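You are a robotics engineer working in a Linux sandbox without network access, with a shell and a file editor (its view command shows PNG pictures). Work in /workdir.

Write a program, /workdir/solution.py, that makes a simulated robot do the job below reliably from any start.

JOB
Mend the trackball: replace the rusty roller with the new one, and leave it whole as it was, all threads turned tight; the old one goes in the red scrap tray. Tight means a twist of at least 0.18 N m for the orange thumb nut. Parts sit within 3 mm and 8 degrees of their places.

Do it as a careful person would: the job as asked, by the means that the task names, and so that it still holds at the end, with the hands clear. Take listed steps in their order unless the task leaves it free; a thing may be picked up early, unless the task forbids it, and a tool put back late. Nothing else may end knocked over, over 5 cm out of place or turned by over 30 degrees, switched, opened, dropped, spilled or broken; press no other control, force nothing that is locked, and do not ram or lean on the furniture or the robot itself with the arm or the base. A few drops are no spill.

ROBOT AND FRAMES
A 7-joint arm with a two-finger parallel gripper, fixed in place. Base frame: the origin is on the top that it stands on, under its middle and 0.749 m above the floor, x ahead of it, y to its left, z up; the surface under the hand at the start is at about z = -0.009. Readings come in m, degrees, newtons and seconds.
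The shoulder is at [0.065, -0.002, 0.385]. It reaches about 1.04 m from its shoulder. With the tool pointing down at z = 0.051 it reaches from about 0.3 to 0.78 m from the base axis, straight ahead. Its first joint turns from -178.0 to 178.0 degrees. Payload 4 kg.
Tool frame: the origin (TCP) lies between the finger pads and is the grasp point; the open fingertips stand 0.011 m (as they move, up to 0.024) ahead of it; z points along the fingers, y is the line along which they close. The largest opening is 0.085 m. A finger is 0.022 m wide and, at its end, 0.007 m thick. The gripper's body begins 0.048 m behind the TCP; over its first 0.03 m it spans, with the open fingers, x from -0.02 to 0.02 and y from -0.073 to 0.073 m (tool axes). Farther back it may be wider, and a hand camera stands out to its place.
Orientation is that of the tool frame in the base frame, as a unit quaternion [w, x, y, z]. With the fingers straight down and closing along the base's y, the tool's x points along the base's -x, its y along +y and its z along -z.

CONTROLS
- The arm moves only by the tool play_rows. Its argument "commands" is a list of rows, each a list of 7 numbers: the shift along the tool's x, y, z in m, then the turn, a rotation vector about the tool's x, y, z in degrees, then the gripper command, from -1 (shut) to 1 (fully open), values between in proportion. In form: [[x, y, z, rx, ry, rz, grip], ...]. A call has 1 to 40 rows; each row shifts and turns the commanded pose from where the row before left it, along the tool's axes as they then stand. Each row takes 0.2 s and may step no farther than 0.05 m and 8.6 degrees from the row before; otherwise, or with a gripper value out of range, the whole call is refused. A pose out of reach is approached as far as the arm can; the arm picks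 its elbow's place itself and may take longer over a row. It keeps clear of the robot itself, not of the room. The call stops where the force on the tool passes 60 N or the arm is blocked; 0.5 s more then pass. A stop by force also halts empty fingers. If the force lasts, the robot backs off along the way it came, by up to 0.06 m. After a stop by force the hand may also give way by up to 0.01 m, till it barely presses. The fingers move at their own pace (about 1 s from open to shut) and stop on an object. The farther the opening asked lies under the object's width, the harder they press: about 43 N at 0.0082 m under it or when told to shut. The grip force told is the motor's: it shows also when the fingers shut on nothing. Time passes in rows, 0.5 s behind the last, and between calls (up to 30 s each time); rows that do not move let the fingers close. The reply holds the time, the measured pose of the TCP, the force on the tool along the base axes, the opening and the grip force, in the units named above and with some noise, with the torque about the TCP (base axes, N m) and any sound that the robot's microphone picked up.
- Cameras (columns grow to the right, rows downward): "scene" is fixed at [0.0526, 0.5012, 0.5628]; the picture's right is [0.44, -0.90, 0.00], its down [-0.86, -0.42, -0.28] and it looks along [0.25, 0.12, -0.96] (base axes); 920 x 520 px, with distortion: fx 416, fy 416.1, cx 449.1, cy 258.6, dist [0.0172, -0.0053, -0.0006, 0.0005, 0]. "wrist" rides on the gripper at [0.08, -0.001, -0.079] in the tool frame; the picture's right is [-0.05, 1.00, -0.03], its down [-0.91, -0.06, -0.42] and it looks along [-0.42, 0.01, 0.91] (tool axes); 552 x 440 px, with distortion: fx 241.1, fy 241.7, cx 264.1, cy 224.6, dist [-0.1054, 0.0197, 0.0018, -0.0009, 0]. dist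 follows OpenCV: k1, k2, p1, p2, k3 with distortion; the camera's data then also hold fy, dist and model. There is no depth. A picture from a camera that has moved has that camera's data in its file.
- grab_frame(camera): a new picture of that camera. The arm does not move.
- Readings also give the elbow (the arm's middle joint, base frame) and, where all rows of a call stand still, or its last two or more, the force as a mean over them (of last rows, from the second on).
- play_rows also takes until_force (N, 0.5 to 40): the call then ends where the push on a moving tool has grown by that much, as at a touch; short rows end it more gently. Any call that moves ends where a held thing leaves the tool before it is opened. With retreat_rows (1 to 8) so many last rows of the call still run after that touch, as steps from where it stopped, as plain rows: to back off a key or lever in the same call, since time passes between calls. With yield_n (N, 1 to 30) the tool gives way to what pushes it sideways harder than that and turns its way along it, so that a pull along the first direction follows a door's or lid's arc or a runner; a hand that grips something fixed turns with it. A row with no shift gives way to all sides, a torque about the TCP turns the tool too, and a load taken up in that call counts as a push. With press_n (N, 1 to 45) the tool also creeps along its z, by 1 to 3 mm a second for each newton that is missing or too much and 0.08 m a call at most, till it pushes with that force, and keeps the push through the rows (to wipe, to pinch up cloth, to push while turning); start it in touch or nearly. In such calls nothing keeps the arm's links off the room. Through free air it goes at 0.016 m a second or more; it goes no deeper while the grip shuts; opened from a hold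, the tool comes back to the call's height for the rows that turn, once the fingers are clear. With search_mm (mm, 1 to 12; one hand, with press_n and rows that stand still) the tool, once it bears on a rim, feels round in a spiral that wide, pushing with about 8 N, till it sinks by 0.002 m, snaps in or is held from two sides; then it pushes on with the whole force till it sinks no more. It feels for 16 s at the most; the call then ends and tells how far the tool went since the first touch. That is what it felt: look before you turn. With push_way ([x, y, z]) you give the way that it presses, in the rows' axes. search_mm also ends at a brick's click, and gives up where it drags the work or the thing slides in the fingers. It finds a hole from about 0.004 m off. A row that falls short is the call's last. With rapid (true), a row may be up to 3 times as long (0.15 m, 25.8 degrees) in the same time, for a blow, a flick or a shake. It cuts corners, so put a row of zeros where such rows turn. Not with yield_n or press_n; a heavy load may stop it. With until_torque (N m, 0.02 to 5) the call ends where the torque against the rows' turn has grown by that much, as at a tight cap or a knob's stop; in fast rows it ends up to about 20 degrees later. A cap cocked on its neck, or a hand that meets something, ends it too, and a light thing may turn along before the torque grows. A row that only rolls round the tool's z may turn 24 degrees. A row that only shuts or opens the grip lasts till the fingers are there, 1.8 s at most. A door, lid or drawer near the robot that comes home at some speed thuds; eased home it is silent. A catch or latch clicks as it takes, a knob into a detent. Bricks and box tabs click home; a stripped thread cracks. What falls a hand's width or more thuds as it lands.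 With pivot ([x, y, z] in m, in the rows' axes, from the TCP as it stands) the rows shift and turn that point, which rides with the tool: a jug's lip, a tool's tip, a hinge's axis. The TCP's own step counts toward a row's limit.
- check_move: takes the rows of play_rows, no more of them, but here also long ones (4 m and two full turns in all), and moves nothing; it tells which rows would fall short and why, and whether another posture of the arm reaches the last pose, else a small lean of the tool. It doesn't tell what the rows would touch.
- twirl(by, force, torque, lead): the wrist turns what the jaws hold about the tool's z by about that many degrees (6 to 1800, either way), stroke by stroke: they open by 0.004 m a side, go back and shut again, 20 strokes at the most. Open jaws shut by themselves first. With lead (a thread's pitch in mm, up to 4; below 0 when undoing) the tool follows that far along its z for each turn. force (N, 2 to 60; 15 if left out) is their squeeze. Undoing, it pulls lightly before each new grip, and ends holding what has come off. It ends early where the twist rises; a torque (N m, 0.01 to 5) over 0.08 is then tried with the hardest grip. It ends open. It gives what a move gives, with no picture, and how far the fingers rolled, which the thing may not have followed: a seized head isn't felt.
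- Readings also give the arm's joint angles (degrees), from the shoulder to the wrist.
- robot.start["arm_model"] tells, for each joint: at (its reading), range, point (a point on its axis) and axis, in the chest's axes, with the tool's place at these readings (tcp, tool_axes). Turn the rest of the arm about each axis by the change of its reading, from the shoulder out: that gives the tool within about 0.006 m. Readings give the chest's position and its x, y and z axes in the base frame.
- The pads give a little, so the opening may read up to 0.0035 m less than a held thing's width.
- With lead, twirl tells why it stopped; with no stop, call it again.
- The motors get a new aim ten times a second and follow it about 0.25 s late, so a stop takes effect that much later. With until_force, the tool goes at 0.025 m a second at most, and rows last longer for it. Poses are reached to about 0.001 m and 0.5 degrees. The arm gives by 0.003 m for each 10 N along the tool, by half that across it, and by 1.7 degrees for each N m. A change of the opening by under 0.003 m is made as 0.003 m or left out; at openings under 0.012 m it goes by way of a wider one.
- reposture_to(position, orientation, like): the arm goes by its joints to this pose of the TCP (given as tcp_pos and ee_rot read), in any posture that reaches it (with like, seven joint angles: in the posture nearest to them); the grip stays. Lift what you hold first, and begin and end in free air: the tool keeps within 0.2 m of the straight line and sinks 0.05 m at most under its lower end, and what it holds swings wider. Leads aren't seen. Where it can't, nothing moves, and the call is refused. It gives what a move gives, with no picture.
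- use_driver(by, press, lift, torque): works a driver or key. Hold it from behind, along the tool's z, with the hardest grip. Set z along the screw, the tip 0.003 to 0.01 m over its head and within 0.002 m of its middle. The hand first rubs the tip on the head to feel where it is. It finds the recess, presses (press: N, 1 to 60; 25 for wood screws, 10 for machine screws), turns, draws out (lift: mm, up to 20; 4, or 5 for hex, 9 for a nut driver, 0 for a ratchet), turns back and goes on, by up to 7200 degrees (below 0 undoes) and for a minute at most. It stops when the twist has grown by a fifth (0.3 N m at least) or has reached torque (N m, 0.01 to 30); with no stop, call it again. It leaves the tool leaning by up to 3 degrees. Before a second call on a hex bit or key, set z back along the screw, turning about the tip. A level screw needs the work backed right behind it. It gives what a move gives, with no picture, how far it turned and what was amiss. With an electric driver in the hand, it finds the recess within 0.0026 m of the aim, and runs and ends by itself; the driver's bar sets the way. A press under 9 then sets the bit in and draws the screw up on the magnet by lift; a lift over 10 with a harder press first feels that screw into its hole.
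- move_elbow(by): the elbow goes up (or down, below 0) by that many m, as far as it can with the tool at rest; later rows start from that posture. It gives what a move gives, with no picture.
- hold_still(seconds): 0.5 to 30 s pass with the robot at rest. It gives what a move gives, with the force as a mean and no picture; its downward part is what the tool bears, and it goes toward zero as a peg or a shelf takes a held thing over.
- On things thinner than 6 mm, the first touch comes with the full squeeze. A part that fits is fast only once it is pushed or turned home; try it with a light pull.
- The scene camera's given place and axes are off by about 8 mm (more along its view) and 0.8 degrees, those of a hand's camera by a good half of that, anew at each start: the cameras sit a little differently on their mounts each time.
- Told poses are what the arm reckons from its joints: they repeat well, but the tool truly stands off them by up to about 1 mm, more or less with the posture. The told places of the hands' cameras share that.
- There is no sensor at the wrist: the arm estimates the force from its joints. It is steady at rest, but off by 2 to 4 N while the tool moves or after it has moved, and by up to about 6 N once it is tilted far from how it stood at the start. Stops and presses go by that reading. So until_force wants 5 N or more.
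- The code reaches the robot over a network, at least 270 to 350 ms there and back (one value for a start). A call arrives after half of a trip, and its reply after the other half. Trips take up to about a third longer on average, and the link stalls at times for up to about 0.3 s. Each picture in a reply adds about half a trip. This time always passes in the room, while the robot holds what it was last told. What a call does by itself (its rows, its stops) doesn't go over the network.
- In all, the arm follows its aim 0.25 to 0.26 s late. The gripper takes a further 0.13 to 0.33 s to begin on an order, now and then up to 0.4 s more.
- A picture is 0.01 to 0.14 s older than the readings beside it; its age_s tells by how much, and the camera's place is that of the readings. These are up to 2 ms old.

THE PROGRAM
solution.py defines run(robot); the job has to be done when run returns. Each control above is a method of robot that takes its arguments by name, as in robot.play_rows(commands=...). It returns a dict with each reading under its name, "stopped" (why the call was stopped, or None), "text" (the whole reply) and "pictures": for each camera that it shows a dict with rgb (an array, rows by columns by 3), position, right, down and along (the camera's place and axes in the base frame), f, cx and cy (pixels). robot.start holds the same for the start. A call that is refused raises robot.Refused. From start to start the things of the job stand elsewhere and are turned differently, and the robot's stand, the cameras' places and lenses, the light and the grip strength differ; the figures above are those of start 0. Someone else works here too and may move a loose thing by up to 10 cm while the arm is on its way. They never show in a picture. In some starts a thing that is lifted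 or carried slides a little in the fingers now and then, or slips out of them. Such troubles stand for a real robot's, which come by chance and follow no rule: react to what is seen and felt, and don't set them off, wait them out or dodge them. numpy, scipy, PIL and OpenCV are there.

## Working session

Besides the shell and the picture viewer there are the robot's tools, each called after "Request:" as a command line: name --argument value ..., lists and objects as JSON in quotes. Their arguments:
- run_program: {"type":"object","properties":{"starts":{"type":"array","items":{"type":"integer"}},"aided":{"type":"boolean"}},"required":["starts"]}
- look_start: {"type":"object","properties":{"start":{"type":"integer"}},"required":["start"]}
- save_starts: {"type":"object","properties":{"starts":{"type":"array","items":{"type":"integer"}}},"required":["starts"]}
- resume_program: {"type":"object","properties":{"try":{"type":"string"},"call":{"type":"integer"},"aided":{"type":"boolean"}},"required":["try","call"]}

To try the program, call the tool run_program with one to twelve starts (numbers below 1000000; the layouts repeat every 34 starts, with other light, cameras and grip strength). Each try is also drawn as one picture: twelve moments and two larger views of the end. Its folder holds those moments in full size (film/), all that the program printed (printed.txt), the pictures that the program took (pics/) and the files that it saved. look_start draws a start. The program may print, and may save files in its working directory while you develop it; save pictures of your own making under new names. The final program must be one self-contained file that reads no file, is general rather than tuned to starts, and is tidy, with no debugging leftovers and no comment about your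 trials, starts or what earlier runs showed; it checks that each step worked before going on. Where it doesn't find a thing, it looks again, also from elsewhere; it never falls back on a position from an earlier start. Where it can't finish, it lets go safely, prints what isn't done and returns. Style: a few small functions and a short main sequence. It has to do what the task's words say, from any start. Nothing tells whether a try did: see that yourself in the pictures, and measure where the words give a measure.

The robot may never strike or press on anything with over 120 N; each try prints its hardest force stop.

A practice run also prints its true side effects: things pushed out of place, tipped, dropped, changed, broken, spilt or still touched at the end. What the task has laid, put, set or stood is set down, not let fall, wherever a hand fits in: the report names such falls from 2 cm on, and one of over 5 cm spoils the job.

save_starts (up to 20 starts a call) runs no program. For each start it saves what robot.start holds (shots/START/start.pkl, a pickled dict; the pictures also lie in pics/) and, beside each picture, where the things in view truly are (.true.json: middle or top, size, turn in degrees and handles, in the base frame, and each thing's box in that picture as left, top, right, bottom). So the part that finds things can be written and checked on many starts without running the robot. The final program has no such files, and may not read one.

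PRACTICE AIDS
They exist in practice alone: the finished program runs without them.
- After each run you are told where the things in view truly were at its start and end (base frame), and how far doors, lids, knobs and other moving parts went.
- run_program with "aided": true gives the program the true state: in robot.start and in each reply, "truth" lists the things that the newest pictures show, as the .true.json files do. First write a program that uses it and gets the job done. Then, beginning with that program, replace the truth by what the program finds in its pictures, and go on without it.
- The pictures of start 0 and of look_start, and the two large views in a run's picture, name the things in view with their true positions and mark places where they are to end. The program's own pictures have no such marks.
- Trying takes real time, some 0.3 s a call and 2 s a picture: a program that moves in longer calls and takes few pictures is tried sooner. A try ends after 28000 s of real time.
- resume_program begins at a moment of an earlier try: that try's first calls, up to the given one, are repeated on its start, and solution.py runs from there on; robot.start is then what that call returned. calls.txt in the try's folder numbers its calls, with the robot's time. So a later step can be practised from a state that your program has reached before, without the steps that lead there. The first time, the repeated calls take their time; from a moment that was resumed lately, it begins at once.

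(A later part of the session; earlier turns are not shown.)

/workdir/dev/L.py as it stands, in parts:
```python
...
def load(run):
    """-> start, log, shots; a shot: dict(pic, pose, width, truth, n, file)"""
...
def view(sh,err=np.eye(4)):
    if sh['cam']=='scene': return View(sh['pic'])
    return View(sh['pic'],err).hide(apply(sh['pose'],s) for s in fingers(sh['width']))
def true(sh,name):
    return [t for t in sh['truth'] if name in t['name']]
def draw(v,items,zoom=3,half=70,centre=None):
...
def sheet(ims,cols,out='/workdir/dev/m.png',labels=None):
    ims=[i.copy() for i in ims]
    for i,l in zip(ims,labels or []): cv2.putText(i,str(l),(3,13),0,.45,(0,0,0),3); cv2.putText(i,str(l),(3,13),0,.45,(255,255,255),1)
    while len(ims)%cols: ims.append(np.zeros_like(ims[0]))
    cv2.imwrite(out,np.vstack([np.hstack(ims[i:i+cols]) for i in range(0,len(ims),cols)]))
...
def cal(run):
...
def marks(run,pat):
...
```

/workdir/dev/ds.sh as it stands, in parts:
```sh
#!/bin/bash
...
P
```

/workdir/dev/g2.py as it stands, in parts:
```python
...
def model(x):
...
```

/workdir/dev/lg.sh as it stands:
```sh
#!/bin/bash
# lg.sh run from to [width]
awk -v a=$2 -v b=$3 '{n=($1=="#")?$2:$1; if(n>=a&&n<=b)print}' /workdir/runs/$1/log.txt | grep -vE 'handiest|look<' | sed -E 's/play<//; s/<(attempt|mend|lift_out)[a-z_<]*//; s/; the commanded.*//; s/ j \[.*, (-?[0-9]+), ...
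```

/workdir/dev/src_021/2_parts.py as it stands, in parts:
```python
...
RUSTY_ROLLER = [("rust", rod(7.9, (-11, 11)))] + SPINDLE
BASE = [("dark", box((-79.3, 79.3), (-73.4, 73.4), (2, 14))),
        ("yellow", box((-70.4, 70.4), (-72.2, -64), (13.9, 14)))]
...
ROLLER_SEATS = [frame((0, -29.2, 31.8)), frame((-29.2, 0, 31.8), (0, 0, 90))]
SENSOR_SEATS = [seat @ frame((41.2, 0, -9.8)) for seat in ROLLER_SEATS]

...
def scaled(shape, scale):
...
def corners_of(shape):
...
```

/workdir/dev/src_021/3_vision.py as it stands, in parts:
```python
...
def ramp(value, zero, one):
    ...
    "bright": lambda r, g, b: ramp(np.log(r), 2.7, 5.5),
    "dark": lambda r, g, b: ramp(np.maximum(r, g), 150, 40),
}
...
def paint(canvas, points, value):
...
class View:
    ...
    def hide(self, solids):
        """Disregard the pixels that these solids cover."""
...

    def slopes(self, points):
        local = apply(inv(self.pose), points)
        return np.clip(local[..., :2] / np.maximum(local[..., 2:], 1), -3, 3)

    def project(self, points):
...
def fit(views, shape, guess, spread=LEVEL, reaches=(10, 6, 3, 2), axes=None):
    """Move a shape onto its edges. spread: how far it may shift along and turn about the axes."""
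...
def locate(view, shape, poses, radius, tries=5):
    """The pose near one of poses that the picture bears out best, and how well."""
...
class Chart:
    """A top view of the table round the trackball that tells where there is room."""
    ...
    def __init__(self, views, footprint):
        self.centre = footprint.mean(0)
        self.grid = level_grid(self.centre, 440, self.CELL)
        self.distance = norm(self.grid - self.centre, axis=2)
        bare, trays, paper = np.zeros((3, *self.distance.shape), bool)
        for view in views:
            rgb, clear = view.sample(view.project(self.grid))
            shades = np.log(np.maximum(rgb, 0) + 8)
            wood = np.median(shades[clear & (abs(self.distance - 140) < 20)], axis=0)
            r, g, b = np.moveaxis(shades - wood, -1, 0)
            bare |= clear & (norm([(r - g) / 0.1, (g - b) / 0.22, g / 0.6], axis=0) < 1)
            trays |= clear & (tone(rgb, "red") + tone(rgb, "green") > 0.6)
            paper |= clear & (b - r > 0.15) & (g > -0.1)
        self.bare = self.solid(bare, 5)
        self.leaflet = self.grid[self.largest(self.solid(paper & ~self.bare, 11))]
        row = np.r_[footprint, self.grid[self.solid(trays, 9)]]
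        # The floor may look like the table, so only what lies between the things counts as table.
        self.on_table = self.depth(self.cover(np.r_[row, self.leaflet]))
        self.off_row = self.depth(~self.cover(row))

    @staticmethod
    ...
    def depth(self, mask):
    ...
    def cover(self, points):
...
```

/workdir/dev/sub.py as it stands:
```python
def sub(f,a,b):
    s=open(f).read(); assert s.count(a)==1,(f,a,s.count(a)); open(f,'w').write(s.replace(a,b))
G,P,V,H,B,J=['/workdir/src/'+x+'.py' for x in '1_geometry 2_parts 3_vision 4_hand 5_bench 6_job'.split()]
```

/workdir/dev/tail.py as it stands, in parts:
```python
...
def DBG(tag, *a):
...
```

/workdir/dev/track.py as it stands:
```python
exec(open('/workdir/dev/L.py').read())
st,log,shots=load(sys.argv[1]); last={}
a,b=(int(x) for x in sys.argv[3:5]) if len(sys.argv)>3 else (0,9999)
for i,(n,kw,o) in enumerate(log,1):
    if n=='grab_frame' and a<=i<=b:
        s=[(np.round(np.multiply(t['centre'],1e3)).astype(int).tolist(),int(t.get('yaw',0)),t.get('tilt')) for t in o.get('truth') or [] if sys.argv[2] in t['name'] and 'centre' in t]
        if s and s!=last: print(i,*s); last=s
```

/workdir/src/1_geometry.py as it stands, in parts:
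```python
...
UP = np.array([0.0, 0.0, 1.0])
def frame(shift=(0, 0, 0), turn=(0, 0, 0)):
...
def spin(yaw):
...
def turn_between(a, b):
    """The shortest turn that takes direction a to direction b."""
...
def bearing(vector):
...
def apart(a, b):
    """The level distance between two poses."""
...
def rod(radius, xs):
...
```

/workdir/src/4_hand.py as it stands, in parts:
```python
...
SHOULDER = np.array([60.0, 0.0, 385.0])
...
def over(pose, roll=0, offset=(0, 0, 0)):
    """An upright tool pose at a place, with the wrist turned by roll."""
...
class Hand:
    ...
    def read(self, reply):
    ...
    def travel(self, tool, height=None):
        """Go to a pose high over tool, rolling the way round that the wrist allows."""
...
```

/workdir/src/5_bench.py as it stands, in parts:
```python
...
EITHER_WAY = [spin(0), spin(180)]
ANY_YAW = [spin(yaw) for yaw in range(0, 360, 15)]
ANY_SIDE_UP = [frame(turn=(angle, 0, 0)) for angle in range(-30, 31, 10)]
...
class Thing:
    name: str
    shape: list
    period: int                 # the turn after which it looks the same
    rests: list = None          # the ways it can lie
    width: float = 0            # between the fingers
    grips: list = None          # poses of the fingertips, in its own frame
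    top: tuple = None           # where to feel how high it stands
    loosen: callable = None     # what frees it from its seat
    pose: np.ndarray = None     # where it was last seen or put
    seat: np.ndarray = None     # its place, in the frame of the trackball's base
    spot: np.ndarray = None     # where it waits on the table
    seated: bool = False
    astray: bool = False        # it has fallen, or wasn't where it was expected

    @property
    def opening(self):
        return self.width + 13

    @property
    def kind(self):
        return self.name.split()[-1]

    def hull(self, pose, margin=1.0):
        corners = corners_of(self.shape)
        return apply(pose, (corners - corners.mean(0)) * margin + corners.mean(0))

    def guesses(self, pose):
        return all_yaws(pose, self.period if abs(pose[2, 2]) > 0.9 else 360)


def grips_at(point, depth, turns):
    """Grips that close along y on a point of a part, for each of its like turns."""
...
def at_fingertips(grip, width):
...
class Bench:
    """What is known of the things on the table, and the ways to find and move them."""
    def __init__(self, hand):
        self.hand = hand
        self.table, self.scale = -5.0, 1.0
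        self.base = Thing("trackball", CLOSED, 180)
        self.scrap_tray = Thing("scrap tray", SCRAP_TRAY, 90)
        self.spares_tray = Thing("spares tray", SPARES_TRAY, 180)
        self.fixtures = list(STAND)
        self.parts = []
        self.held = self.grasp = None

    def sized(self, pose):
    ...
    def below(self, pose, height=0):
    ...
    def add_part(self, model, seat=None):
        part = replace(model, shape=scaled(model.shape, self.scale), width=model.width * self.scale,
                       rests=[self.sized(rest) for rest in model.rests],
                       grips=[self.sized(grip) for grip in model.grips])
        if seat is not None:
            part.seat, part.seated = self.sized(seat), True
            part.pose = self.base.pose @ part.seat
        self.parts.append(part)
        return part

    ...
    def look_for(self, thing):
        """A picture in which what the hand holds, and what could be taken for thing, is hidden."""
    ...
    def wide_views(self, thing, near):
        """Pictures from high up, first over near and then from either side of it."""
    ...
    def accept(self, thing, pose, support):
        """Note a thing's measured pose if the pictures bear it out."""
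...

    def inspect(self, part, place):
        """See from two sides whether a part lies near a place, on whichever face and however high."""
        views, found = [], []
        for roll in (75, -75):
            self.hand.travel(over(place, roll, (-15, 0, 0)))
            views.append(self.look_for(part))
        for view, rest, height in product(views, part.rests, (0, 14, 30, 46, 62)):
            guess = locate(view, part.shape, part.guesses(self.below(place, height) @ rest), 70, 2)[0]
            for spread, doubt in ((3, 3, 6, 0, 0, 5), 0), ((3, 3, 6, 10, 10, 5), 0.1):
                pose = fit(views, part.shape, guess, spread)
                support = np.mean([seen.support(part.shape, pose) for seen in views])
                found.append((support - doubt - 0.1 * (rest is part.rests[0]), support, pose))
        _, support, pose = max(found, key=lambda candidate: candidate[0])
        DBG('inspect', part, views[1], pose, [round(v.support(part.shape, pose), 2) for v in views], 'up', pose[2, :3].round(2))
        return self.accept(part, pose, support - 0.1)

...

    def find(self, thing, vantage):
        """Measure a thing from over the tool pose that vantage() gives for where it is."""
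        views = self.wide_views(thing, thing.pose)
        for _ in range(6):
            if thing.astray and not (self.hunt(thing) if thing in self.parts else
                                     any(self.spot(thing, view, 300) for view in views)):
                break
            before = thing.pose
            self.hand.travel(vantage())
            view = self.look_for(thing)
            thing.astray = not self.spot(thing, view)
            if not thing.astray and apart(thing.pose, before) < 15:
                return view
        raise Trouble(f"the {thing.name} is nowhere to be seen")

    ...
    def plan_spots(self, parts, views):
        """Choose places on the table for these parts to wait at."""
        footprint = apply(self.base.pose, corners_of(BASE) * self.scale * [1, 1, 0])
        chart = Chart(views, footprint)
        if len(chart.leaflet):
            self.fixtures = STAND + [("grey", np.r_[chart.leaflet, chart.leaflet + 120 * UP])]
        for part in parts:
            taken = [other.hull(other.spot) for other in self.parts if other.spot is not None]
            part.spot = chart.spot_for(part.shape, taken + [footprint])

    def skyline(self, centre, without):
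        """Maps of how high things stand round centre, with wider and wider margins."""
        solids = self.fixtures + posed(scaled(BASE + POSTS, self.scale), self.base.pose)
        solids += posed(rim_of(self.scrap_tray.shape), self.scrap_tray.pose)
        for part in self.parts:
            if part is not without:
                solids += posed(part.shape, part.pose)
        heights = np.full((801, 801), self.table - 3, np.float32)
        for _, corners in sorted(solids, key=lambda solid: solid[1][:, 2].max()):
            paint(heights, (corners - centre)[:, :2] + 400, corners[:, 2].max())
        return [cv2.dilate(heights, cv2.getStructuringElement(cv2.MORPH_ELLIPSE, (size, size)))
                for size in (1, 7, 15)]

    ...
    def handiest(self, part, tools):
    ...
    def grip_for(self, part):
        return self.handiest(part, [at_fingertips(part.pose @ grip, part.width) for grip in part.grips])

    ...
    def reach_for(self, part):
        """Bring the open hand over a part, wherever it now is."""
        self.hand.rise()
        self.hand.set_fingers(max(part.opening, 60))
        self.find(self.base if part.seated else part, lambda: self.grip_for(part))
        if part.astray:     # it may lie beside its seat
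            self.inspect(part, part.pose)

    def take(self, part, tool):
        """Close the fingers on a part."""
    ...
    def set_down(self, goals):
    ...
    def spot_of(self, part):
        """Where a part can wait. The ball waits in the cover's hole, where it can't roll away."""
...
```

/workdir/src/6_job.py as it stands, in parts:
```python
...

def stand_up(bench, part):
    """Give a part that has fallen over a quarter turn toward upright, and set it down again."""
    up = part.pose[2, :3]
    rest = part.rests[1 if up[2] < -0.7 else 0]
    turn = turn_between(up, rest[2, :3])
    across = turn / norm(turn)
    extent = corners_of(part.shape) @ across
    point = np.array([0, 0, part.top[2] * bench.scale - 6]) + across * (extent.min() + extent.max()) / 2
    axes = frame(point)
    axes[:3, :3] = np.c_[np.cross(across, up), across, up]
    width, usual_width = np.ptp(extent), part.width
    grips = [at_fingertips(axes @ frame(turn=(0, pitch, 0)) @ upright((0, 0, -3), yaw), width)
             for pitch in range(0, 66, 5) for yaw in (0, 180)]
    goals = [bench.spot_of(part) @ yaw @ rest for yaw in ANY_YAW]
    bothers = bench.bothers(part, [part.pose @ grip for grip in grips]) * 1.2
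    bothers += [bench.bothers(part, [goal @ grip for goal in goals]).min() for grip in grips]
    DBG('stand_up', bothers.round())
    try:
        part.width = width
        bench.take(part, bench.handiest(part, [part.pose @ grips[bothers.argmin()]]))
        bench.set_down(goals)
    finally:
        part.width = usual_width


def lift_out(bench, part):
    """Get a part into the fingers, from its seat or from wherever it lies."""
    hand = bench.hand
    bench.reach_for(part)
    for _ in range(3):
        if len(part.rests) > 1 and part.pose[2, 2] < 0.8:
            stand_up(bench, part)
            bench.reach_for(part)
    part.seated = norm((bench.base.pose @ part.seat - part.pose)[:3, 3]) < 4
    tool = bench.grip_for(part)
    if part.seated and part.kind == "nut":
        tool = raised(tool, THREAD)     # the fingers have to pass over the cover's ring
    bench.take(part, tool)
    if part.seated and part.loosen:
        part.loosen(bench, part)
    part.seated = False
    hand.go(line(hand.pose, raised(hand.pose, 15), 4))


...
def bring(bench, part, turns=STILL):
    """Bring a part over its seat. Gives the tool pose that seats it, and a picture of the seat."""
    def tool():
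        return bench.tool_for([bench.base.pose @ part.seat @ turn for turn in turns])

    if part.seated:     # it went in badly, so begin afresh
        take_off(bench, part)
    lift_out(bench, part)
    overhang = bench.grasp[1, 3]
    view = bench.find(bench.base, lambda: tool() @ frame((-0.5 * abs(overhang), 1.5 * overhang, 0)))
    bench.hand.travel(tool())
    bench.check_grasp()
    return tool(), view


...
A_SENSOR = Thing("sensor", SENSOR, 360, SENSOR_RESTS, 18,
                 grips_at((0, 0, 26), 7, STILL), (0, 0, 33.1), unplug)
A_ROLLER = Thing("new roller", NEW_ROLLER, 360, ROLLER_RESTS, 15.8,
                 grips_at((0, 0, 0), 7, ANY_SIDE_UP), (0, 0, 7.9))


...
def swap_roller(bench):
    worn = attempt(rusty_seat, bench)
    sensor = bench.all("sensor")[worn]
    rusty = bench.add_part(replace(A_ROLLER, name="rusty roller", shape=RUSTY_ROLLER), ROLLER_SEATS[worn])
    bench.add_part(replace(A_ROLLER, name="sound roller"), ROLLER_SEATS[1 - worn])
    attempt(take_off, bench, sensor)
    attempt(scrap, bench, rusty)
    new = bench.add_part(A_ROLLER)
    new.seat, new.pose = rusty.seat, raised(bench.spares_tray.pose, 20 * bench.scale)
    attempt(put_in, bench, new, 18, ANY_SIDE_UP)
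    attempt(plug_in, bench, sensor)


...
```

```bash
cd /workdir; for s in 10 1 8; do echo == $s; grep '  #' runs/022_start$s/log.txt | grep -E 'INJECT|TROUBLE|hunt|inspect|stand_up|spot (sens|new)' | sed -E 's/^  # //; s/, /,/g' | cut -c1-150 | head -24; done; python3 dev/track.py 022_start10 sensor 150 220 | tail -4
```

```text
== 10
181 spot new roller 0.61 at [310.4,-772.2,20.2] y72 err [1.4,-1.2,0.2] dy1 tilt0
183 spot new roller 0.61 at [310.3,-771.8,20.2] y73 err [1.3,-0.8,0.2] dy2 tilt0
207 spot sensor 0.8 at [301.8,-270.0,20.9] y135 err [-0.2,-0.0,3.9] dy-0 tilt0
212 TROUBLE the fingers missed the sensor 
216 hunt sensor 0.79 at [283.2,-219.8,8.9] y-168 err [0.2,-4.8,-0.1] dy1 tilt90
220 inspect sensor [0.52,0.78] up [ 0. -1.  0.] at [283.9,-218.7,10.0] y-169 err [0.9,-3.7,1.0] dy-0 tilt90
220 TROUBLE the sensor is out of reach 
220 TROUBLE the sensor is out of reach 
220 TROUBLE the sensor is out of reach 
220 TROUBLE the sensor is out of reach 
== 1
61 INJECT thumb out [([368.0,284.0,63.0],129.0,0),([310.0,364.0,67.0],-106.0,43)] 
61 TROUBLE injected thumb out 
65 hunt thumb nut 0.55 at [311.8,361.3,1.4] y-0 err [1.8,-2.7,-65.6] dy106 tilt43
69 inspect thumb nut [0.99,0.71] up [ 0.43 -0.5   0.75] at [310.0,364.1,66.7] y6 err [-0.0,0.1,-0.3] dy112 tilt43
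71 stand_up [ 43.  44.  44.  44.  45.  45.  45.  46.  46.  47.  47.  48.  48.  49.
195 INJECT sensor out [([330.0,374.0,33.0],130.0,0),([327.0,337.0,27.0],148.0,128)] 
195 TROUBLE injected sensor out 
199 hunt sensor 0.87 at [335.8,332.4,5.3] y-36 err [8.8,-4.6,-21.7] dy176 tilt128
203 inspect sensor [0.6,0.71] up [ 0.  0. -1.] at [333.6,334.0,34.6] y148 err [6.6,-3.0,7.6] dy0 tilt128
203 TROUBLE the sensor is out of reach 
203 TROUBLE the sensor is out of reach 
203 TROUBLE the sensor is out of reach 
203 TROUBLE the sensor is out of reach 
== 8
53 INJECT thumb out [([426.0,313.0,2.0],24.0,0),([379.0,309.0,64.0],31.0,0)] 
53 TROUBLE injected thumb out 
57 hunt thumb nut 1.0 at [425.2,312.1,2.1] y-0 err [-0.8,-0.9,0.1] dy-24 tilt0
61 inspect thumb nut [0.95,0.95] up [0. 0. 1.] at [425.2,312.8,3.4] y4 err [-0.8,-0.2,1.4] dy-20 tilt0
183 INJECT rusty out [([425.0,403.0,5.0],31.0,8)] 
183 TROUBLE injected rusty out 
187 hunt rusty roller 0.27 at [486.7,551.2,4.4] y-62 err [61.7,148.2,-0.6] dy-93 tilt8
187 hunt rusty roller 0.63 at [423.8,402.7,4.4] y30 err [-1.2,-0.3,-0.6] dy-1 tilt8
191 inspect rusty roller [0.59,0.64] up [0.12 0.   0.99] at [424.0,403.0,4.7] y31 err [-1.0,0.0,-0.3] dy-0 tilt8
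211 spot new roller 0.81 at [207.1,122.8,14.4] y49 err [-0.9,-0.2,0.4] dy-0 tilt0
213 spot new roller 0.74 at [207.3,122.8,14.4] y48 err [-0.7,-0.2,0.4] dy-1 tilt0
222 INJECT new in [([314.0,223.0,19.0],-6.0,82)] 
222 TROUBLE injected new in 
226 hunt new roller 0.4 at [238.8,284.5,4.4] y121 err [-75.2,61.5,-14.6] dy127 tilt82
230 inspect new roller [0.33,0.33] up [0.12 0.   0.99] at [245.6,308.0,5.7] y-150 err [-68.4,85.0,-13.3] dy-144 tilt82
230 hunt new roller 0.31 at [376.3,467.4,4.4] y12 err [62.3,244.4,-14.6] dy18 tilt82
234 inspect new roller [0.3,0.25] up [0.12 0.   0.99] at [374.5,437.4,6.1] y0 err [60.5,214.4,-12.9] dy6 tilt82
236 hunt new roller 0.39 at [270.9,302.0,4.4] y120 err [-43.1,79.0,-14.6] dy126 tilt82
240 inspect new roller [0.32,0.36] up [0.12 0.   0.99] at [339.4,364.4,5.0] y29 err [25.4,141.4,-14.0] dy35 tilt82
240 hunt new roller 0.38 at [-65.5,557.0,4.4] y-61 err [-379.5,334.0,-14.6] dy-55 tilt82
244 inspect new roller [0.24,0.45] up [0.12 0.   0.99] at [-82.6,512.1,38.8] y-134 err [-396.6,289.1,19.8] dy-128 tilt82
246 hunt new roller 0.19 at [273.7,175.4,4.4] y4 err [-40.3,-47.6,-14.6] dy10 tilt82
246 hunt new roller 0.33 at [307.8,202.7,4.4] y34 err [-6.2,-20.3,-14.6] dy40 tilt82
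250 inspect new roller [0.33,0.21] up [0.12 0.   0.99] at [350.2,228.2,9.5] y-151 err [36.2,5.2,-9.5] dy-145 tilt82
153 ([324, -368, 39], 83, 0) ([321, -384, 304], 30, 16)
155 ([324, -368, 39], 83, 0) ([301, -269, 124], 135, 0)
163 ([324, -368, 39], 83, 0) ([302, -270, 17], 135, 0)
216 ([324, -368, 39], 83, 0) ([283, -215, 9], -169, 90)
```

```bash
cd /workdir; sed -i "s/if n=='grab_frame' and a<=i<=b:/if a<=i<=b:/" dev/track.py; python3 dev/track.py 022_start10 sensor 156 216 | tail -8;  dev/lg.sh 022_start10 206 213 150; ls runs/022_start10/d2[012]*; dev/ds.sh 3 runs/022_start10/d207* runs/022_start10/d216* runs/022_start10/d220*
```

```text
156 ([324, -368, 39], 83, 0) ([301, -268, 48], 135, 0)
157 ([324, -368, 39], 83, 0) ([302, -270, 17], 135, 0)
209 ([324, -368, 39], 83, 0) ([283, -215, 9], -169, 90)
206 t572 travel<_ftravel<find 13  [297.4,-265.0,150.2] F [0.3,0.39,1.0] T 0.17 w60.5 j 31,-31
  # 207 spot sensor 0.8 at [301.8,-270.0,20.9] y135 err [-0.2,-0.0,3.9] dy-0 tilt0
208 t575 travel<_ftravel<take 5  [298.3,-266.9,150.1] F [0.2,0.6,0.7] T 0.11 w31.6 j 31,-32
209 t579 settle<take 4 {'until_force': 15} [298.7,-266.4,62.9] F [0.0,0.1,2.6] T 0.02 w31.6 j 15,-40
210 t581 feel<take 4 {'until_force': 12} [299.2,-267.2,43.8] F [0.8,0.5,2.4] T 0.16 w31.6 j 12,-41
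211 t582 set_fingers<take 1  [298.9,-267.2,43.7] F [0.7,0.41,2.42] T 0.15 w0.0 j 12,-41
212 t584 set_fingers<take 1  [298.9,-267.3,43.7] F [0.72,0.38,2.38] T 0.16 w30.8 j 12,-41
  # 212 TROUBLE the fingers missed the sensor 
  # 212 STEP plug_in sensor 
213 t586 rise<free_hand 4  [298.8,-266.5,149.6] F [-0.5,-1.3,1.0] T 0.19 w30.8 j 31,-31
runs/022_start10/d207_spot_sensor.png
runs/022_start10/d216_hunt_sensor.png
runs/022_start10/d220_inspect_sensor.png
```

View /workdir/dev/m.png

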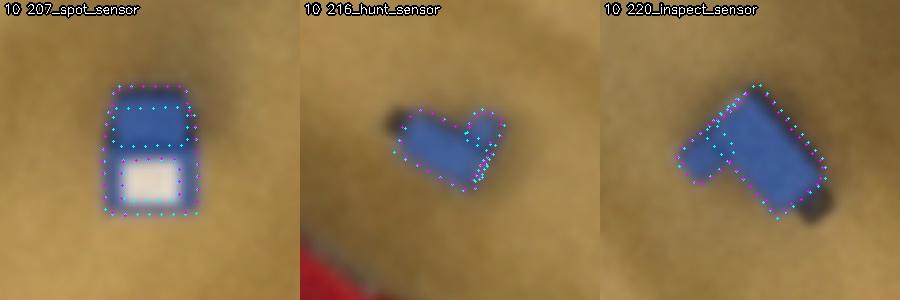

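```bash
cd /workdir; grep -B2 'arm was blocked' runs/022_start8/log.txt | grep -v TROUBLE | sed -E 's/; the comm.*//' | cut -c1-200; for s in 11 13; do echo == $s; grep '  #' runs/022_start$s/log.txt | grep -E 'INJECT|TROUBLE|hunt|inspect|stand_up|spot (sens|new|cov)' | sed -E 's/^  # //; s/, /,/g' | cut -c1-130 | head -22; done
```

```text
  # 304 inspect new roller [0.38, 0.36] up [0.12 0.   0.99] at [245.1, 307.4, 5.0] y-149 err [-68.9, 84.4, -14.0] dy-143 tilt82
  # 304 hunt new roller 0.4 at [250.2, -95.9, 4.4] y42 err [-63.8, -318.9, -14.6] dy48 tilt82
305 t880 play<travel<_ftravel<inspect 18  [250.7, -10.9, 215.2] F [-1.0, -3.2, -0.8] T -0.05 w60.1 j [113, -52, 82, 142, 51, 66, -4] the upper arm leant on something, up to 36 N hardest press of base,
  # 305 STEP put_in new roller 
306 t882 play<travel<_ftravel<wide_views 16  [258.7, 3.8, 304.4] F [-0.6, -2.4, 0.3] T -0.05 w60.1 j [110, -48, 70, 129, 34, 80, 6] the forearm leant on something, up to 43 N hardest press of base, tr
--
  # 336 hunt new roller 0.3 at [260.2, 249.7, 4.4] y127 err [-53.8, 26.7, -14.6] dy133 tilt82
  # 336 hunt new roller 0.4 at [249.8, -97.9, 4.4] y44 err [-64.2, -320.9, -14.6] dy50 tilt82
337 t964 play<travel<_ftravel<inspect 38  [290.0, -34.7, 330.5] F [0.2, -1.4, -0.7] T -0.01 w60.1 j [116, -66, 54, 123, 42, 103, -58] the forearm leant on something, up to 65 N hardest press of base, 
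== 11
125 INJECT cover out [([390.0,343.0,78.0],153.0,17)] 
125 TROUBLE injected cover out 
129 hunt cover 0.27 at [387.4,333.8,1.5] y-27 err [-2.6,-9.2,-76.5] dy-180 tilt17
129 hunt cover 0.27 at [387.4,333.8,1.5] y-27 err [-2.6,-9.2,-76.5] dy-180 tilt17
131 hunt cover 0.21 at [368.6,349.6,1.5] y-27 err [-21.4,6.6,-76.5] dy-180 tilt17
131 hunt cover 0.21 at [368.6,349.6,1.5] y-27 err [-21.4,6.6,-76.5] dy-180 tilt17
133 hunt cover 0.26 at [377.9,343.1,1.5] y-35 err [-12.1,0.1,-76.5] dy172 tilt17
133 hunt cover 0.26 at [377.9,343.1,1.5] y-35 err [-12.1,0.1,-76.5] dy172 tilt17
135 hunt cover 0.3 at [448.0,316.4,1.5] y-15 err [58.0,-26.6,-76.5] dy-168 tilt17
135 hunt cover 0.3 at [448.0,316.4,1.5] y-15 err [58.0,-26.6,-76.5] dy-168 tilt17
137 hunt cover 0.24 at [359.7,405.3,1.5] y-1 err [-30.3,62.3,-76.5] dy-154 tilt17
137 hunt cover 0.24 at [359.7,405.3,1.5] y-1 err [-30.3,62.3,-76.5] dy-154 tilt17
137 TROUBLE the cover is nowhere to be seen 
139 hunt cover 0.27 at [387.3,334.1,1.5] y-27 err [-2.7,-8.9,-76.5] dy-180 tilt17
139 hunt cover 0.27 at [387.3,334.1,1.5] y-27 err [-2.7,-8.9,-76.5] dy-180 tilt17
141 hunt cover 0.2 at [368.4,349.8,1.5] y-27 err [-21.6,6.8,-76.5] dy-180 tilt17
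141 hunt cover 0.2 at [368.4,349.8,1.5] y-27 err [-21.6,6.8,-76.5] dy-180 tilt17
143 hunt cover 0.23 at [377.9,342.8,1.5] y-34 err [-12.1,-0.2,-76.5] dy173 tilt17
143 hunt cover 0.23 at [377.9,342.8,1.5] y-34 err [-12.1,-0.2,-76.5] dy173 tilt17
145 hunt cover 0.28 at [448.7,317.1,1.5] y-13 err [58.7,-25.9,-76.5] dy-166 tilt17
145 hunt cover 0.28 at [448.7,317.1,1.5] y-13 err [58.7,-25.9,-76.5] dy-166 tilt17
147 hunt cover 0.22 at [338.5,401.8,1.5] y77 err [-51.5,58.8,-76.5] dy-76 tilt17
== 13
123 INJECT ball out [([230.0,452.0,30.0],-151.0,0),([230.0,452.0,46.0],-95.0,65),([450.0,394.0,4.0],45.0,0),([471.0,165.0,126.0],-
123 TROUBLE injected ball out 
126 hunt ball 0.6 at [228.1,452.1,21.1] y-1 err [-1.9,0.1,-24.9] dy94 tilt65
130 inspect ball [0.98,0.96] up [0. 0. 1.] at [229.0,451.5,46.5] y-7 err [-1.0,-0.5,0.5] dy88 tilt65
139 spot cover 0.99 at [449.0,394.0,2.7] y-135 err [-1.0,0.0,-1.3] dy180 tilt0
161 INJECT sensor out [([226.0,445.0,19.0],-109.0,90),([272.0,435.0,31.0],-61.0,0)] 
161 TROUBLE injected sensor out 
165 hunt sensor 1.0 at [232.5,442.0,4.5] y-12 err [6.5,-3.0,-14.5] dy97 tilt90
169 inspect sensor [0.74,0.77] up [-1.  0.  0.] at [229.0,443.4,19.2] y-13 err [3.0,-1.6,0.2] dy96 tilt90
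171 spot sensor 0.78 at [228.8,443.3,19.2] y-12 err [2.8,-1.7,0.2] dy97 tilt90
175 stand_up [ inf  inf  inf  inf  inf  inf  inf  inf 431. 577. 425. 567. 352. 555.
181 TROUBLE something is in the way at the sensor 
185 hunt sensor 1.0 at [231.7,441.9,4.5] y-11 err [5.7,-3.1,-14.5] dy176 tilt90
189 inspect sensor [0.86,0.75] up [-1.  0.  0.] at [228.9,443.3,18.8] y-13 err [2.9,-1.7,-0.2] dy174 tilt90
191 spot sensor 0.74 at [228.8,443.5,18.8] y-13 err [2.8,-1.5,-0.2] dy174 tilt90
191 stand_up [ inf  inf  inf  inf  inf  inf  inf  inf 437. 584. 430. 572. 354. 557.
197 TROUBLE something is in the way at the sensor 
201 hunt sensor 1.0 at [232.0,442.4,4.5] y-10 err [6.0,-2.6,-14.5] dy177 tilt90
205 inspect sensor [0.78,0.77] up [-1.  0.  0.] at [228.8,443.2,19.5] y-13 err [2.8,-1.8,0.5] dy174 tilt90
207 spot sensor 0.74 at [228.9,443.6,19.5] y-12 err [2.9,-1.4,0.5] dy175 tilt90
207 stand_up [ inf  inf  inf  inf  inf  inf  inf  inf 430. 577. 423. 566. 348. 551.
213 TROUBLE something is in the way at the sensor 
```

View /workdir/runs/022_start8/film.png

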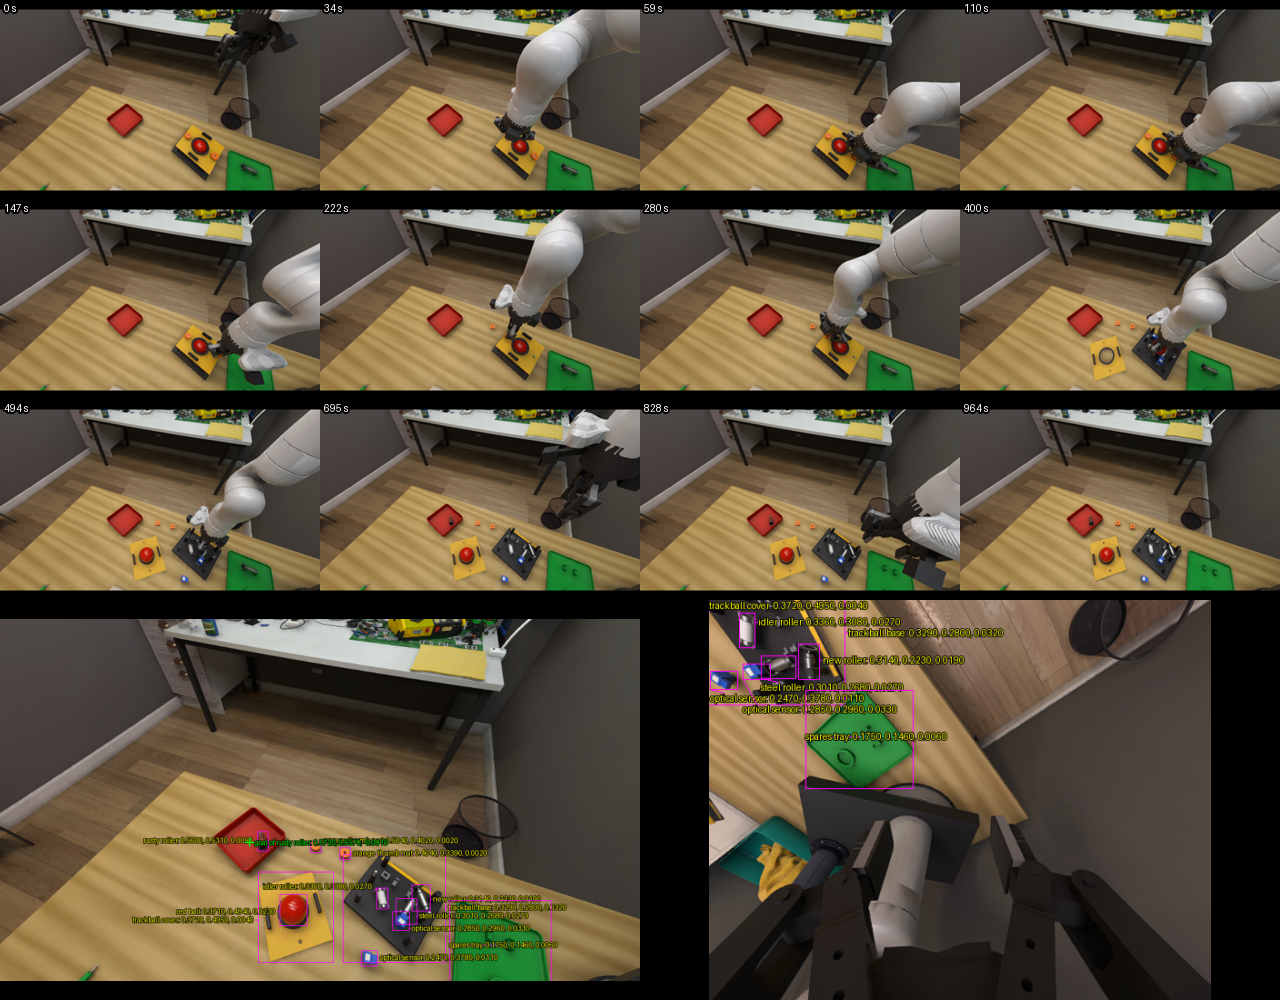

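```bash
cd /workdir; cat > dev/t_a.py <<'E'
exec(open('/workdir/dev/L.py').read())
ims=[];lab=[]
for run,name,lo in (('022_start8','new roller',222),('022_start11','rusty roller',225),('022_start13','optical',161),('022_start1','optical',195)):
    st,log,shots=load(run); c=0
    for sh in shots:
        if sh['n']>lo and sh['pose'][2,3]<200 and c<(4 if 'roller' in name else 2):
            t=[t for t in true(sh,name) if t['tilt']>3]
            if not t: continue
            v=view(sh); p=np.multiply(t[0]['centre'],1e3)
            if norm(p[:2]-sh['pose'][:2,3])<70:
                ims.append(draw(v,[],2,60,v.project(p))); lab.append(run+' %d'%sh['n']); c+=1
sheet(ims,4,labels=lab)
E
python3 dev/t_a.py; grep INJECT runs/022_start11/log.txt
```

```text
  # 125 INJECT cover out [([390.0, 343.0, 78.0], 153.0, 17)] 
  # 227 INJECT rusty out [([392.0, 380.0, 17.0], 159.0, 23)] 
```

View /workdir/dev/m.png

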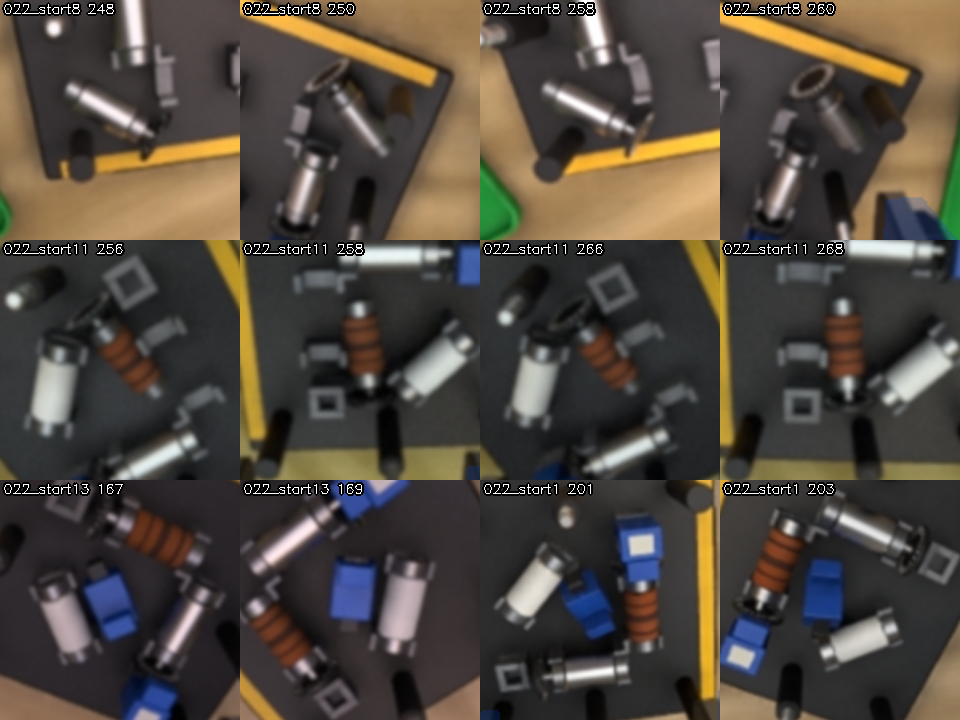

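```bash
cd /workdir; python3 - <<'E'
exec(open('dev/sub.py').read())
import re
def between(f,a,b,new):
    s=open(f).read(); i=s.index(a); j=s.index(b,i); open(f,'w').write(s[:i]+new+s[j:])
sub(V,'''    "dark": lambda''','''    "steel": lambda r, g, b: ramp(np.log(np.minimum(r, b)), 3.5, 5.2) * ramp(abs(np.log(r / b)), .5, .25),
    "dark": lambda''')
sub(V,'''    def slopes(self''','''    def keep(self, points):
        """Disregard the pixels outside these points."""
        inside = np.zeros_like(self.clear)
        paint(inside, self.project(points), 1)
        self.clear *= inside
        return self

    def slopes(self''')
sub(V,'''        self.on_table = self.depth(self.cover(np.r_[row, self.leaflet]))
''','''        self.on_table = self.depth(self.cover(np.r_[row, self.leaflet]))
        self.workplace = self.grid[self.depth(self.on_table == 0) < 110]
''')
sub(P,'''BASE = [''','''NEW_GLEAM = [("steel", np.r_[rod(7.9, (-12, 12)), rod(6.5, (-19.5, 19.5))])]
BASE = [''')
sub(P,'''SENSOR_SEATS =''','''IDLER_SEAT = frame((20.6, 20.6, 31.8), (0, 0, -45))
SENSOR_SEATS =''')
sub(B,'''    pose: np.ndarray = None ''','''    glimpse: list = ()          # all that shows of it on the trackball's dark base
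    pose: np.ndarray = None ''')
sub(B,'''    def hull(self''','''    @property
    def toppled(self):
        return self.pose[2, 2] < 0.8

    def hull(self''')
sub(B,'''        self.held = self.grasp = None
''','''        self.held = self.grasp = self.chart = None
''')
sub(B,'''                       rests=[self.sized(rest) for rest in model.rests],
''','''                       glimpse=scaled(model.glimpse, self.scale),
                       rests=[self.sized(rest) for rest in model.rests],
''')
between(B,'    def inspect(self','    def find(self','''    def candidates(self, part, view, place, radius):
        """(pose, support, shape) for each face and height that a part may lie on round a place."""
        shapes = filter(None, (part.shape, part.glimpse))
        for shape, rest, height in product(shapes, part.rests, (0, 14, 28, 46, 62)):
            guess = self.below(place, height) @ spin(bearing(part.pose[:, 0])) @ rest
            yield *locate(view, shape, part.guesses(guess), radius, 2), shape

    def inspect(self, part, place):
        """See from two sides whether a part lies near a place, and how."""
        views, found = [], []
        for roll in (75, -75):
            self.hand.travel(over(place, roll, (-15, 0, 0)))
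            views.append(self.look_for(part))
        for guess, _, shape in chain(*[self.candidates(part, view, place, 70) for view in views]):
            for tilt in (0, 20):
                pose = fit(views, shape, guess, (4, 4, 8, tilt, tilt, 8))
                support = np.mean([view.support(shape, pose) for view in views])
                doubt = 0.1 * (tilt > 0) + 0.1 * (pose[2, 2] > 0.8)
                found.append((support - doubt, support, pose))
        _, support, pose = max(found, key=lambda candidate: candidate[0])
        DBG('inspect', part, views[1], pose, round(support, 2), 'up', pose[2, :3].round(2))
        return self.accept(part, pose, support - 0.05)

    def hunt(self, part):
        """Find a part that has gone astray: pick likely places from high up and inspect them."""
        ruled_out = [corners for _, corners in self.fixtures]
        for view in self.wide_views(part, part.pose):
            for radius in (150, 400):
                view.keep(self.chart.workplace).hide(ruled_out)
                found = self.candidates(part, view, part.pose, radius)
                pose, support, _ = max(found, key=lambda candidate: candidate[1])
                DBG('hunt', part, view, pose, round(float(support), 2))
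                if support > 0.35 and 170 < apart(pose, frame(SHOULDER)) < 850:
                    if self.inspect(part, pose):
                        return True
                    ruled_out.append(part.hull(pose))
        return False

''')
sub(B,'''        chart = Chart(views, footprint)
''','''        chart = self.chart = Chart(views, footprint)
''')
sub(B,'''        self.find(self.base if part.seated else part, lambda: self.grip_for(part))
''','''        self.find(self.base if part.seated else part,
                  lambda: over(part.pose) if part.toppled else self.grip_for(part))
''')
between(J,'def stand_up','def lift_out','''def all_round_grips(part):
    """A part's width and its grips from all round, for each of its three axes."""
    corners = np.r_[corners_of(part.shape), [[0, 0, 0]]]
    low, high = corners.min(0), corners.max(0)
    for axis, turn in enumerate([(0, 0, 90), (0, 0, 0), (90, 0, 0)]):
        points = np.array([high[2] / 2 * UP, (high[2] - 6) * UP])
        points[:, axis] = (low + high)[axis] / 2
        grips = [frame(point, turn) @ frame(turn=(0, pitch, 0)) @ frame((0, 0, 3)) @ way
                 for point in points[axis == 0:] for pitch in range(0, 360, 10) for way in EITHER_WAY]
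        yield (high - low)[axis], grips


def stand_up(bench, part):
    """Take a part that has toppled and set it down upright, or at least where there is room."""
    spot, plans, usual_width = bench.spot_of(part), [], part.width
    try:
        for part.width, grips in all_round_grips(part):
            grips = [at_fingertips(grip, part.width) for grip in grips]
            taking = bench.bothers(part, [part.pose @ grip for grip in grips])
            for rest in part.rests:
                goals = [spot @ yaw @ rest for yaw in ANY_YAW[::2]]
                putting = bench.bothers(part, [goal @ grip for goal in goals for grip in grips])
                bothers = 1.2 * taking + putting.reshape(len(goals), -1).min(0) + 250 * round(1 - rest[2, 2])
                plans.append((bothers.min(), part.width, grips[bothers.argmin()], goals))
        _, part.width, grip, goals = min(plans, key=lambda plan: plan[0])
        DBG('stand_up', np.round([plan[0] for plan in plans]))
        bench.take(part, bench.handiest(part, [part.pose @ grip]))
        bench.set_down(goals)
    finally:
        part.width = usual_width


''')
sub(J,"if len(part.rests) > 1 and part.pose[2, 2] < 0.8:","if part.toppled:")
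sub(J,'''    if part.seated:     # it went in badly, so begin afresh''','''    if part.seated or part.astray:      # it went in badly or fell, so begin afresh from the table''')
sub(J,'''grips_at((0, 0, 0), 7, ANY_SIDE_UP), (0, 0, 7.9))
''','''grips_at((0, 0, 0), 8.5, ANY_SIDE_UP), (0, 0, 7.9), glimpse=NEW_GLEAM)
THE_RUSTY = replace(A_ROLLER, name="rusty roller", shape=RUSTY_ROLLER, glimpse=RUSTY_ROLLER[:1])
''')
sub(J,'''replace(A_ROLLER, name="rusty roller", shape=RUSTY_ROLLER), ROLLER_SEATS[worn])
    bench.add_part(replace(A_ROLLER, name="sound roller"), ROLLER_SEATS[1 - worn])
''','''THE_RUSTY, ROLLER_SEATS[worn])
    for seat in ROLLER_SEATS[1 - worn], IDLER_SEAT:
        bench.add_part(A_ROLLER, seat)
''')
E
sed -n 40,80p dev/L.py
```

```text
def cal(run):
    m=re.findall(r'# \d+ survey \[(.*?)\] ([\d.]+) \[(.*?)\] \[(.*?)\]',open(f'/workdir/runs/{run}/log.txt').read())[-1]
    f=lambda s:np.array(s.split(),float); sc=float(m[1])
    return sc,f(m[0])[2]-62.2*sc,frame(f(m[2]),f(m[3]))
def marks(run,pat):
    return [int(m) for m in re.findall(r'# (\d+) '+pat,open(f'/workdir/runs/{run}/log.txt').read())]
def runs(p): return [os.path.basename(d) for d in sorted(glob.glob('/workdir/runs/'+p))]
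```

```bash
cd /workdir; cat >> dev/sub.py <<'E'
def between(f,a,b,new):
    s=open(f).read(); i=s.index(a); j=s.index(b,i); open(f,'w').write(s[:i]+new+s[j:])
E
python3 - <<'E'
exec(open('dev/sub.py').read())
between(J,'def all_round_grips','def lift_out','''def across(part, axis):
    """The part with grips from all round that close along one of its axes."""
    corners = np.r_[corners_of(part.shape), [[0, 0, 0]]]
    low, high = corners.min(0), corners.max(0)
    points = np.array([(high[2] - 6) * UP, high[2] / 2 * UP])[:1 + (axis == 1)]
    points[:, axis] = (low + high)[axis] / 2
    turn = turn_between((0, 1, 0), np.eye(3)[axis])
    grips = [frame(point, turn) @ frame(turn=(0, pitch, 0)) @ frame((0, 0, 3)) @ way
             for point in points for pitch in range(0, 360, 10) for way in EITHER_WAY]
    return replace(part, width=(high - low)[axis], grips=grips)


def stand_up(bench, part):
    """Take a part that has toppled and set it down upright, or at least where there is room."""
    spot, plans = bench.spot_of(part), []
    for way, rest in product([across(part, axis) for axis in range(3)], part.rests):
        goals = [spot @ yaw @ rest for yaw in ANY_YAW[::2]]
        tools = [tool for pose in [part.pose] + goals for tool in way.tools(pose)]
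        taking, *putting = bench.bothers(way, tools).reshape(-1, len(way.grips))
        bothers = 1.2 * taking + np.min(putting, axis=0) + 250 * round(1 - rest[2, 2])
        plans.append((bothers.min(), way, tools[bothers.argmin()], goals))
    _, way, tool, goals = min(plans, key=lambda plan: plan[0])
    DBG('stand_up', np.round([plan[0] for plan in plans]).tolist())
    bench.take(way, bench.handiest(way, [tool]))
    bench.set_down(goals)
    part.pose = way.pose


''')
sub(B,'''    def guesses(self''','''    def tools(self, pose):
        return [at_fingertips(pose @ grip, self.width) for grip in self.grips]

    def guesses(self''')
sub(B,"[at_fingertips(part.pose @ grip, part.width) for grip in part.grips])","part.tools(part.pose))")
sub(B,"if part is not without:","if part.pose is not without.pose:")
E
cat > dev/t_b.py <<'E'
exec(open('/workdir/dev/L.py').read())
ims=[];lab=[]
def DBG(tag,*a):
    if tag in('inspect','hunt'):
        print('  ',tag,a[2][:3,3].round(1),round(bearing(a[2][:,0])),*a[3:]); ims.append(draw(a[1],[(a[0].shape,a[2])],2,50)); lab.append(tag)
    else: print('  ',tag,*a)
class FH:
    def travel(s,*a): pass
for run,name,model,lo,near in (('022_start8','new roller',A_ROLLER,222,(270,190)),('022_start11','rusty roller',THE_RUSTY,227,(390,370)),('022_start13','optical',A_SENSOR,161,(220,440)),('022_start1','optical',A_SENSOR,195,(330,330)),('022_start10','optical',A_SENSOR,212,(302,-270))):
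    st,log,shots=load(run); sc,tz,err=cal(run)
    b=Bench(FH()); b.scale,b.table=sc,tz
    shots=[s for s in shots if s['n']>lo]
    tb=true(shots[0],'trackball base')[0]; b.base.pose=frame((*np.multiply(tb['centre'][:2],1e3),tz),(0,0,tb['yaw'])); b.scrap_tray.pose=frame((2000,0,0))
    part=b.add_part(model); part.pose=frame((*near,100))
    for seat in [IDLER_SEAT,ROLLER_SEATS[1]]+ROLLER_SEATS[:1]*(model is A_SENSOR): b.add_part(A_ROLLER,seat)
    b.add_part(A_SENSOR,SENSOR_SEATS[0 if run in('022_start1','022_start10') else 1])
    t=max(true(shots[0],name),key=lambda t:t['tilt']); p=np.multiply(t['centre'],1e3); print(run,p,t['yaw'],t['tilt'])
    wide=[s for s in shots if s['pose'][2,3]>250][:2]
    for s in wide:
        b.hand.look=lambda:view(s,err); v=b.look_for(part); t0=time.time()
        pose,sup,_=max(b.candidates(part,v,part.pose,150),key=lambda c:c[1]); DBG('hunt',part,v,pose,round(sup,2),'%.0fs'%(time.time()-t0))
    ins=marks(run,'inspect'); pairs=[(shots[i-1],s) for i,s in enumerate(shots) if s['n'] in ins]
    pairs.sort(key=lambda q:norm((q[0]['pose']+q[1]['pose'])[:2,3]/2-p[:2]))
    it=iter(pairs[0]); b.hand.look=lambda:view(next(it),err); t0=time.time()
    print('  ',b.inspect(part,frame(p+[10,-10,0])),'%.0fs'%(time.time()-t0))
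    if part.toppled:
        b.spot_of=lambda p:b.below(b.base.pose@frame((0,160,0)))
        def take(way,tool): print('   take',way.width,tool[:3,3],tool[:3,1],tool[:3,2])
        b.take=take; b.set_down=lambda g:print('   rest',g[0][2,:3]); t0=time.time(); stand_up(b,part); print('   %.0fs'%(time.time()-t0))
sheet(ims,6,labels=lab)
E
python3 dev/t_b.py
```

```text
022_start8 [314. 223.  19.] -6.0 82
   hunt [309.  220.1  31.9] 170 0.63 2s
   hunt [253.2 309.5   3.9] 4 0.57 2s
   inspect [308.5 229.7  23.9] -6 0.5 up [0.12 0.   0.99]
   False 6s
022_start11 [392. 380.  17.] 159.0 23
   hunt [398.4 377.4  15.2] -8 0.79 2s
   hunt [396.6 379.    1.2] 158 0.84 2s
   inspect [395.8 377.6  20.5] -25 0.74 up [0.12 0.   0.99]
   True 7s
022_start13 [226. 445.  19.] -109.0 90
   hunt [212.8 445.8  -0.1] -11 1.0 5s
   hunt [211.2 445.3  -0.1] -10 1.0 6s
   inspect [209.2 447.8  14.4] -13 0.77 up [-1.  0.  0.]
   True 20s
   stand_up [inf, inf, inf, inf, inf, inf, 395.0, 542.0, inf, inf, inf, 889.0, inf, 490.0, inf, 616.0, 599.0, inf]
   handiest sensor 279 lean 30 roll -81
   take 17.1776 [235.21 441.9   32.62] [-0.22 -0.97 -0.  ] [-0.49  0.11 -0.87]
   rest [0. 0. 1.]
   1s
022_start1 [327. 337.  27.] 148.0 128
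   hunt [307.1 352.   62.6] -35 0.93 7s
   inspect [329.5 336.5  55.8] 148 0.62 up [ 0.  0. -1.]
   True 22s
   stand_up [inf, inf, inf, 579.0, 594.0, 740.0, inf, 542.0, 594.0, inf, inf, 659.0, inf, inf, inf, inf, inf, inf]
   handiest sensor 208 lean 50 roll -81
   take 17.529600000000002 [343.16 327.95  52.88] [-0.53 -0.85 -0.  ] [-0.65  0.4  -0.64]
   rest [-1.  0.  0.]
   1s
022_start10 [ 283. -215.    9.] -169.0 90
   hunt [ 287.8 -227.1   61.4] -60 0.8 6s
   inspect [ 275.7 -198.8   10.2] -170 0.64 up [ 0. -1.  0.]
   True 22s
   stand_up [138.0, inf, 695.0, inf, 250.0, inf, inf, inf, inf, inf, inf, inf, inf, 352.0, 524.0, inf, 250.0, inf]
   handiest sensor 81 lean 50 roll 146
   take 23.385600000000004 [ 287.79 -240.63   23.56] [0.99 0.17 0.  ] [-0.13  0.75 -0.64]
   rest [0. 0. 1.]
   1s
```

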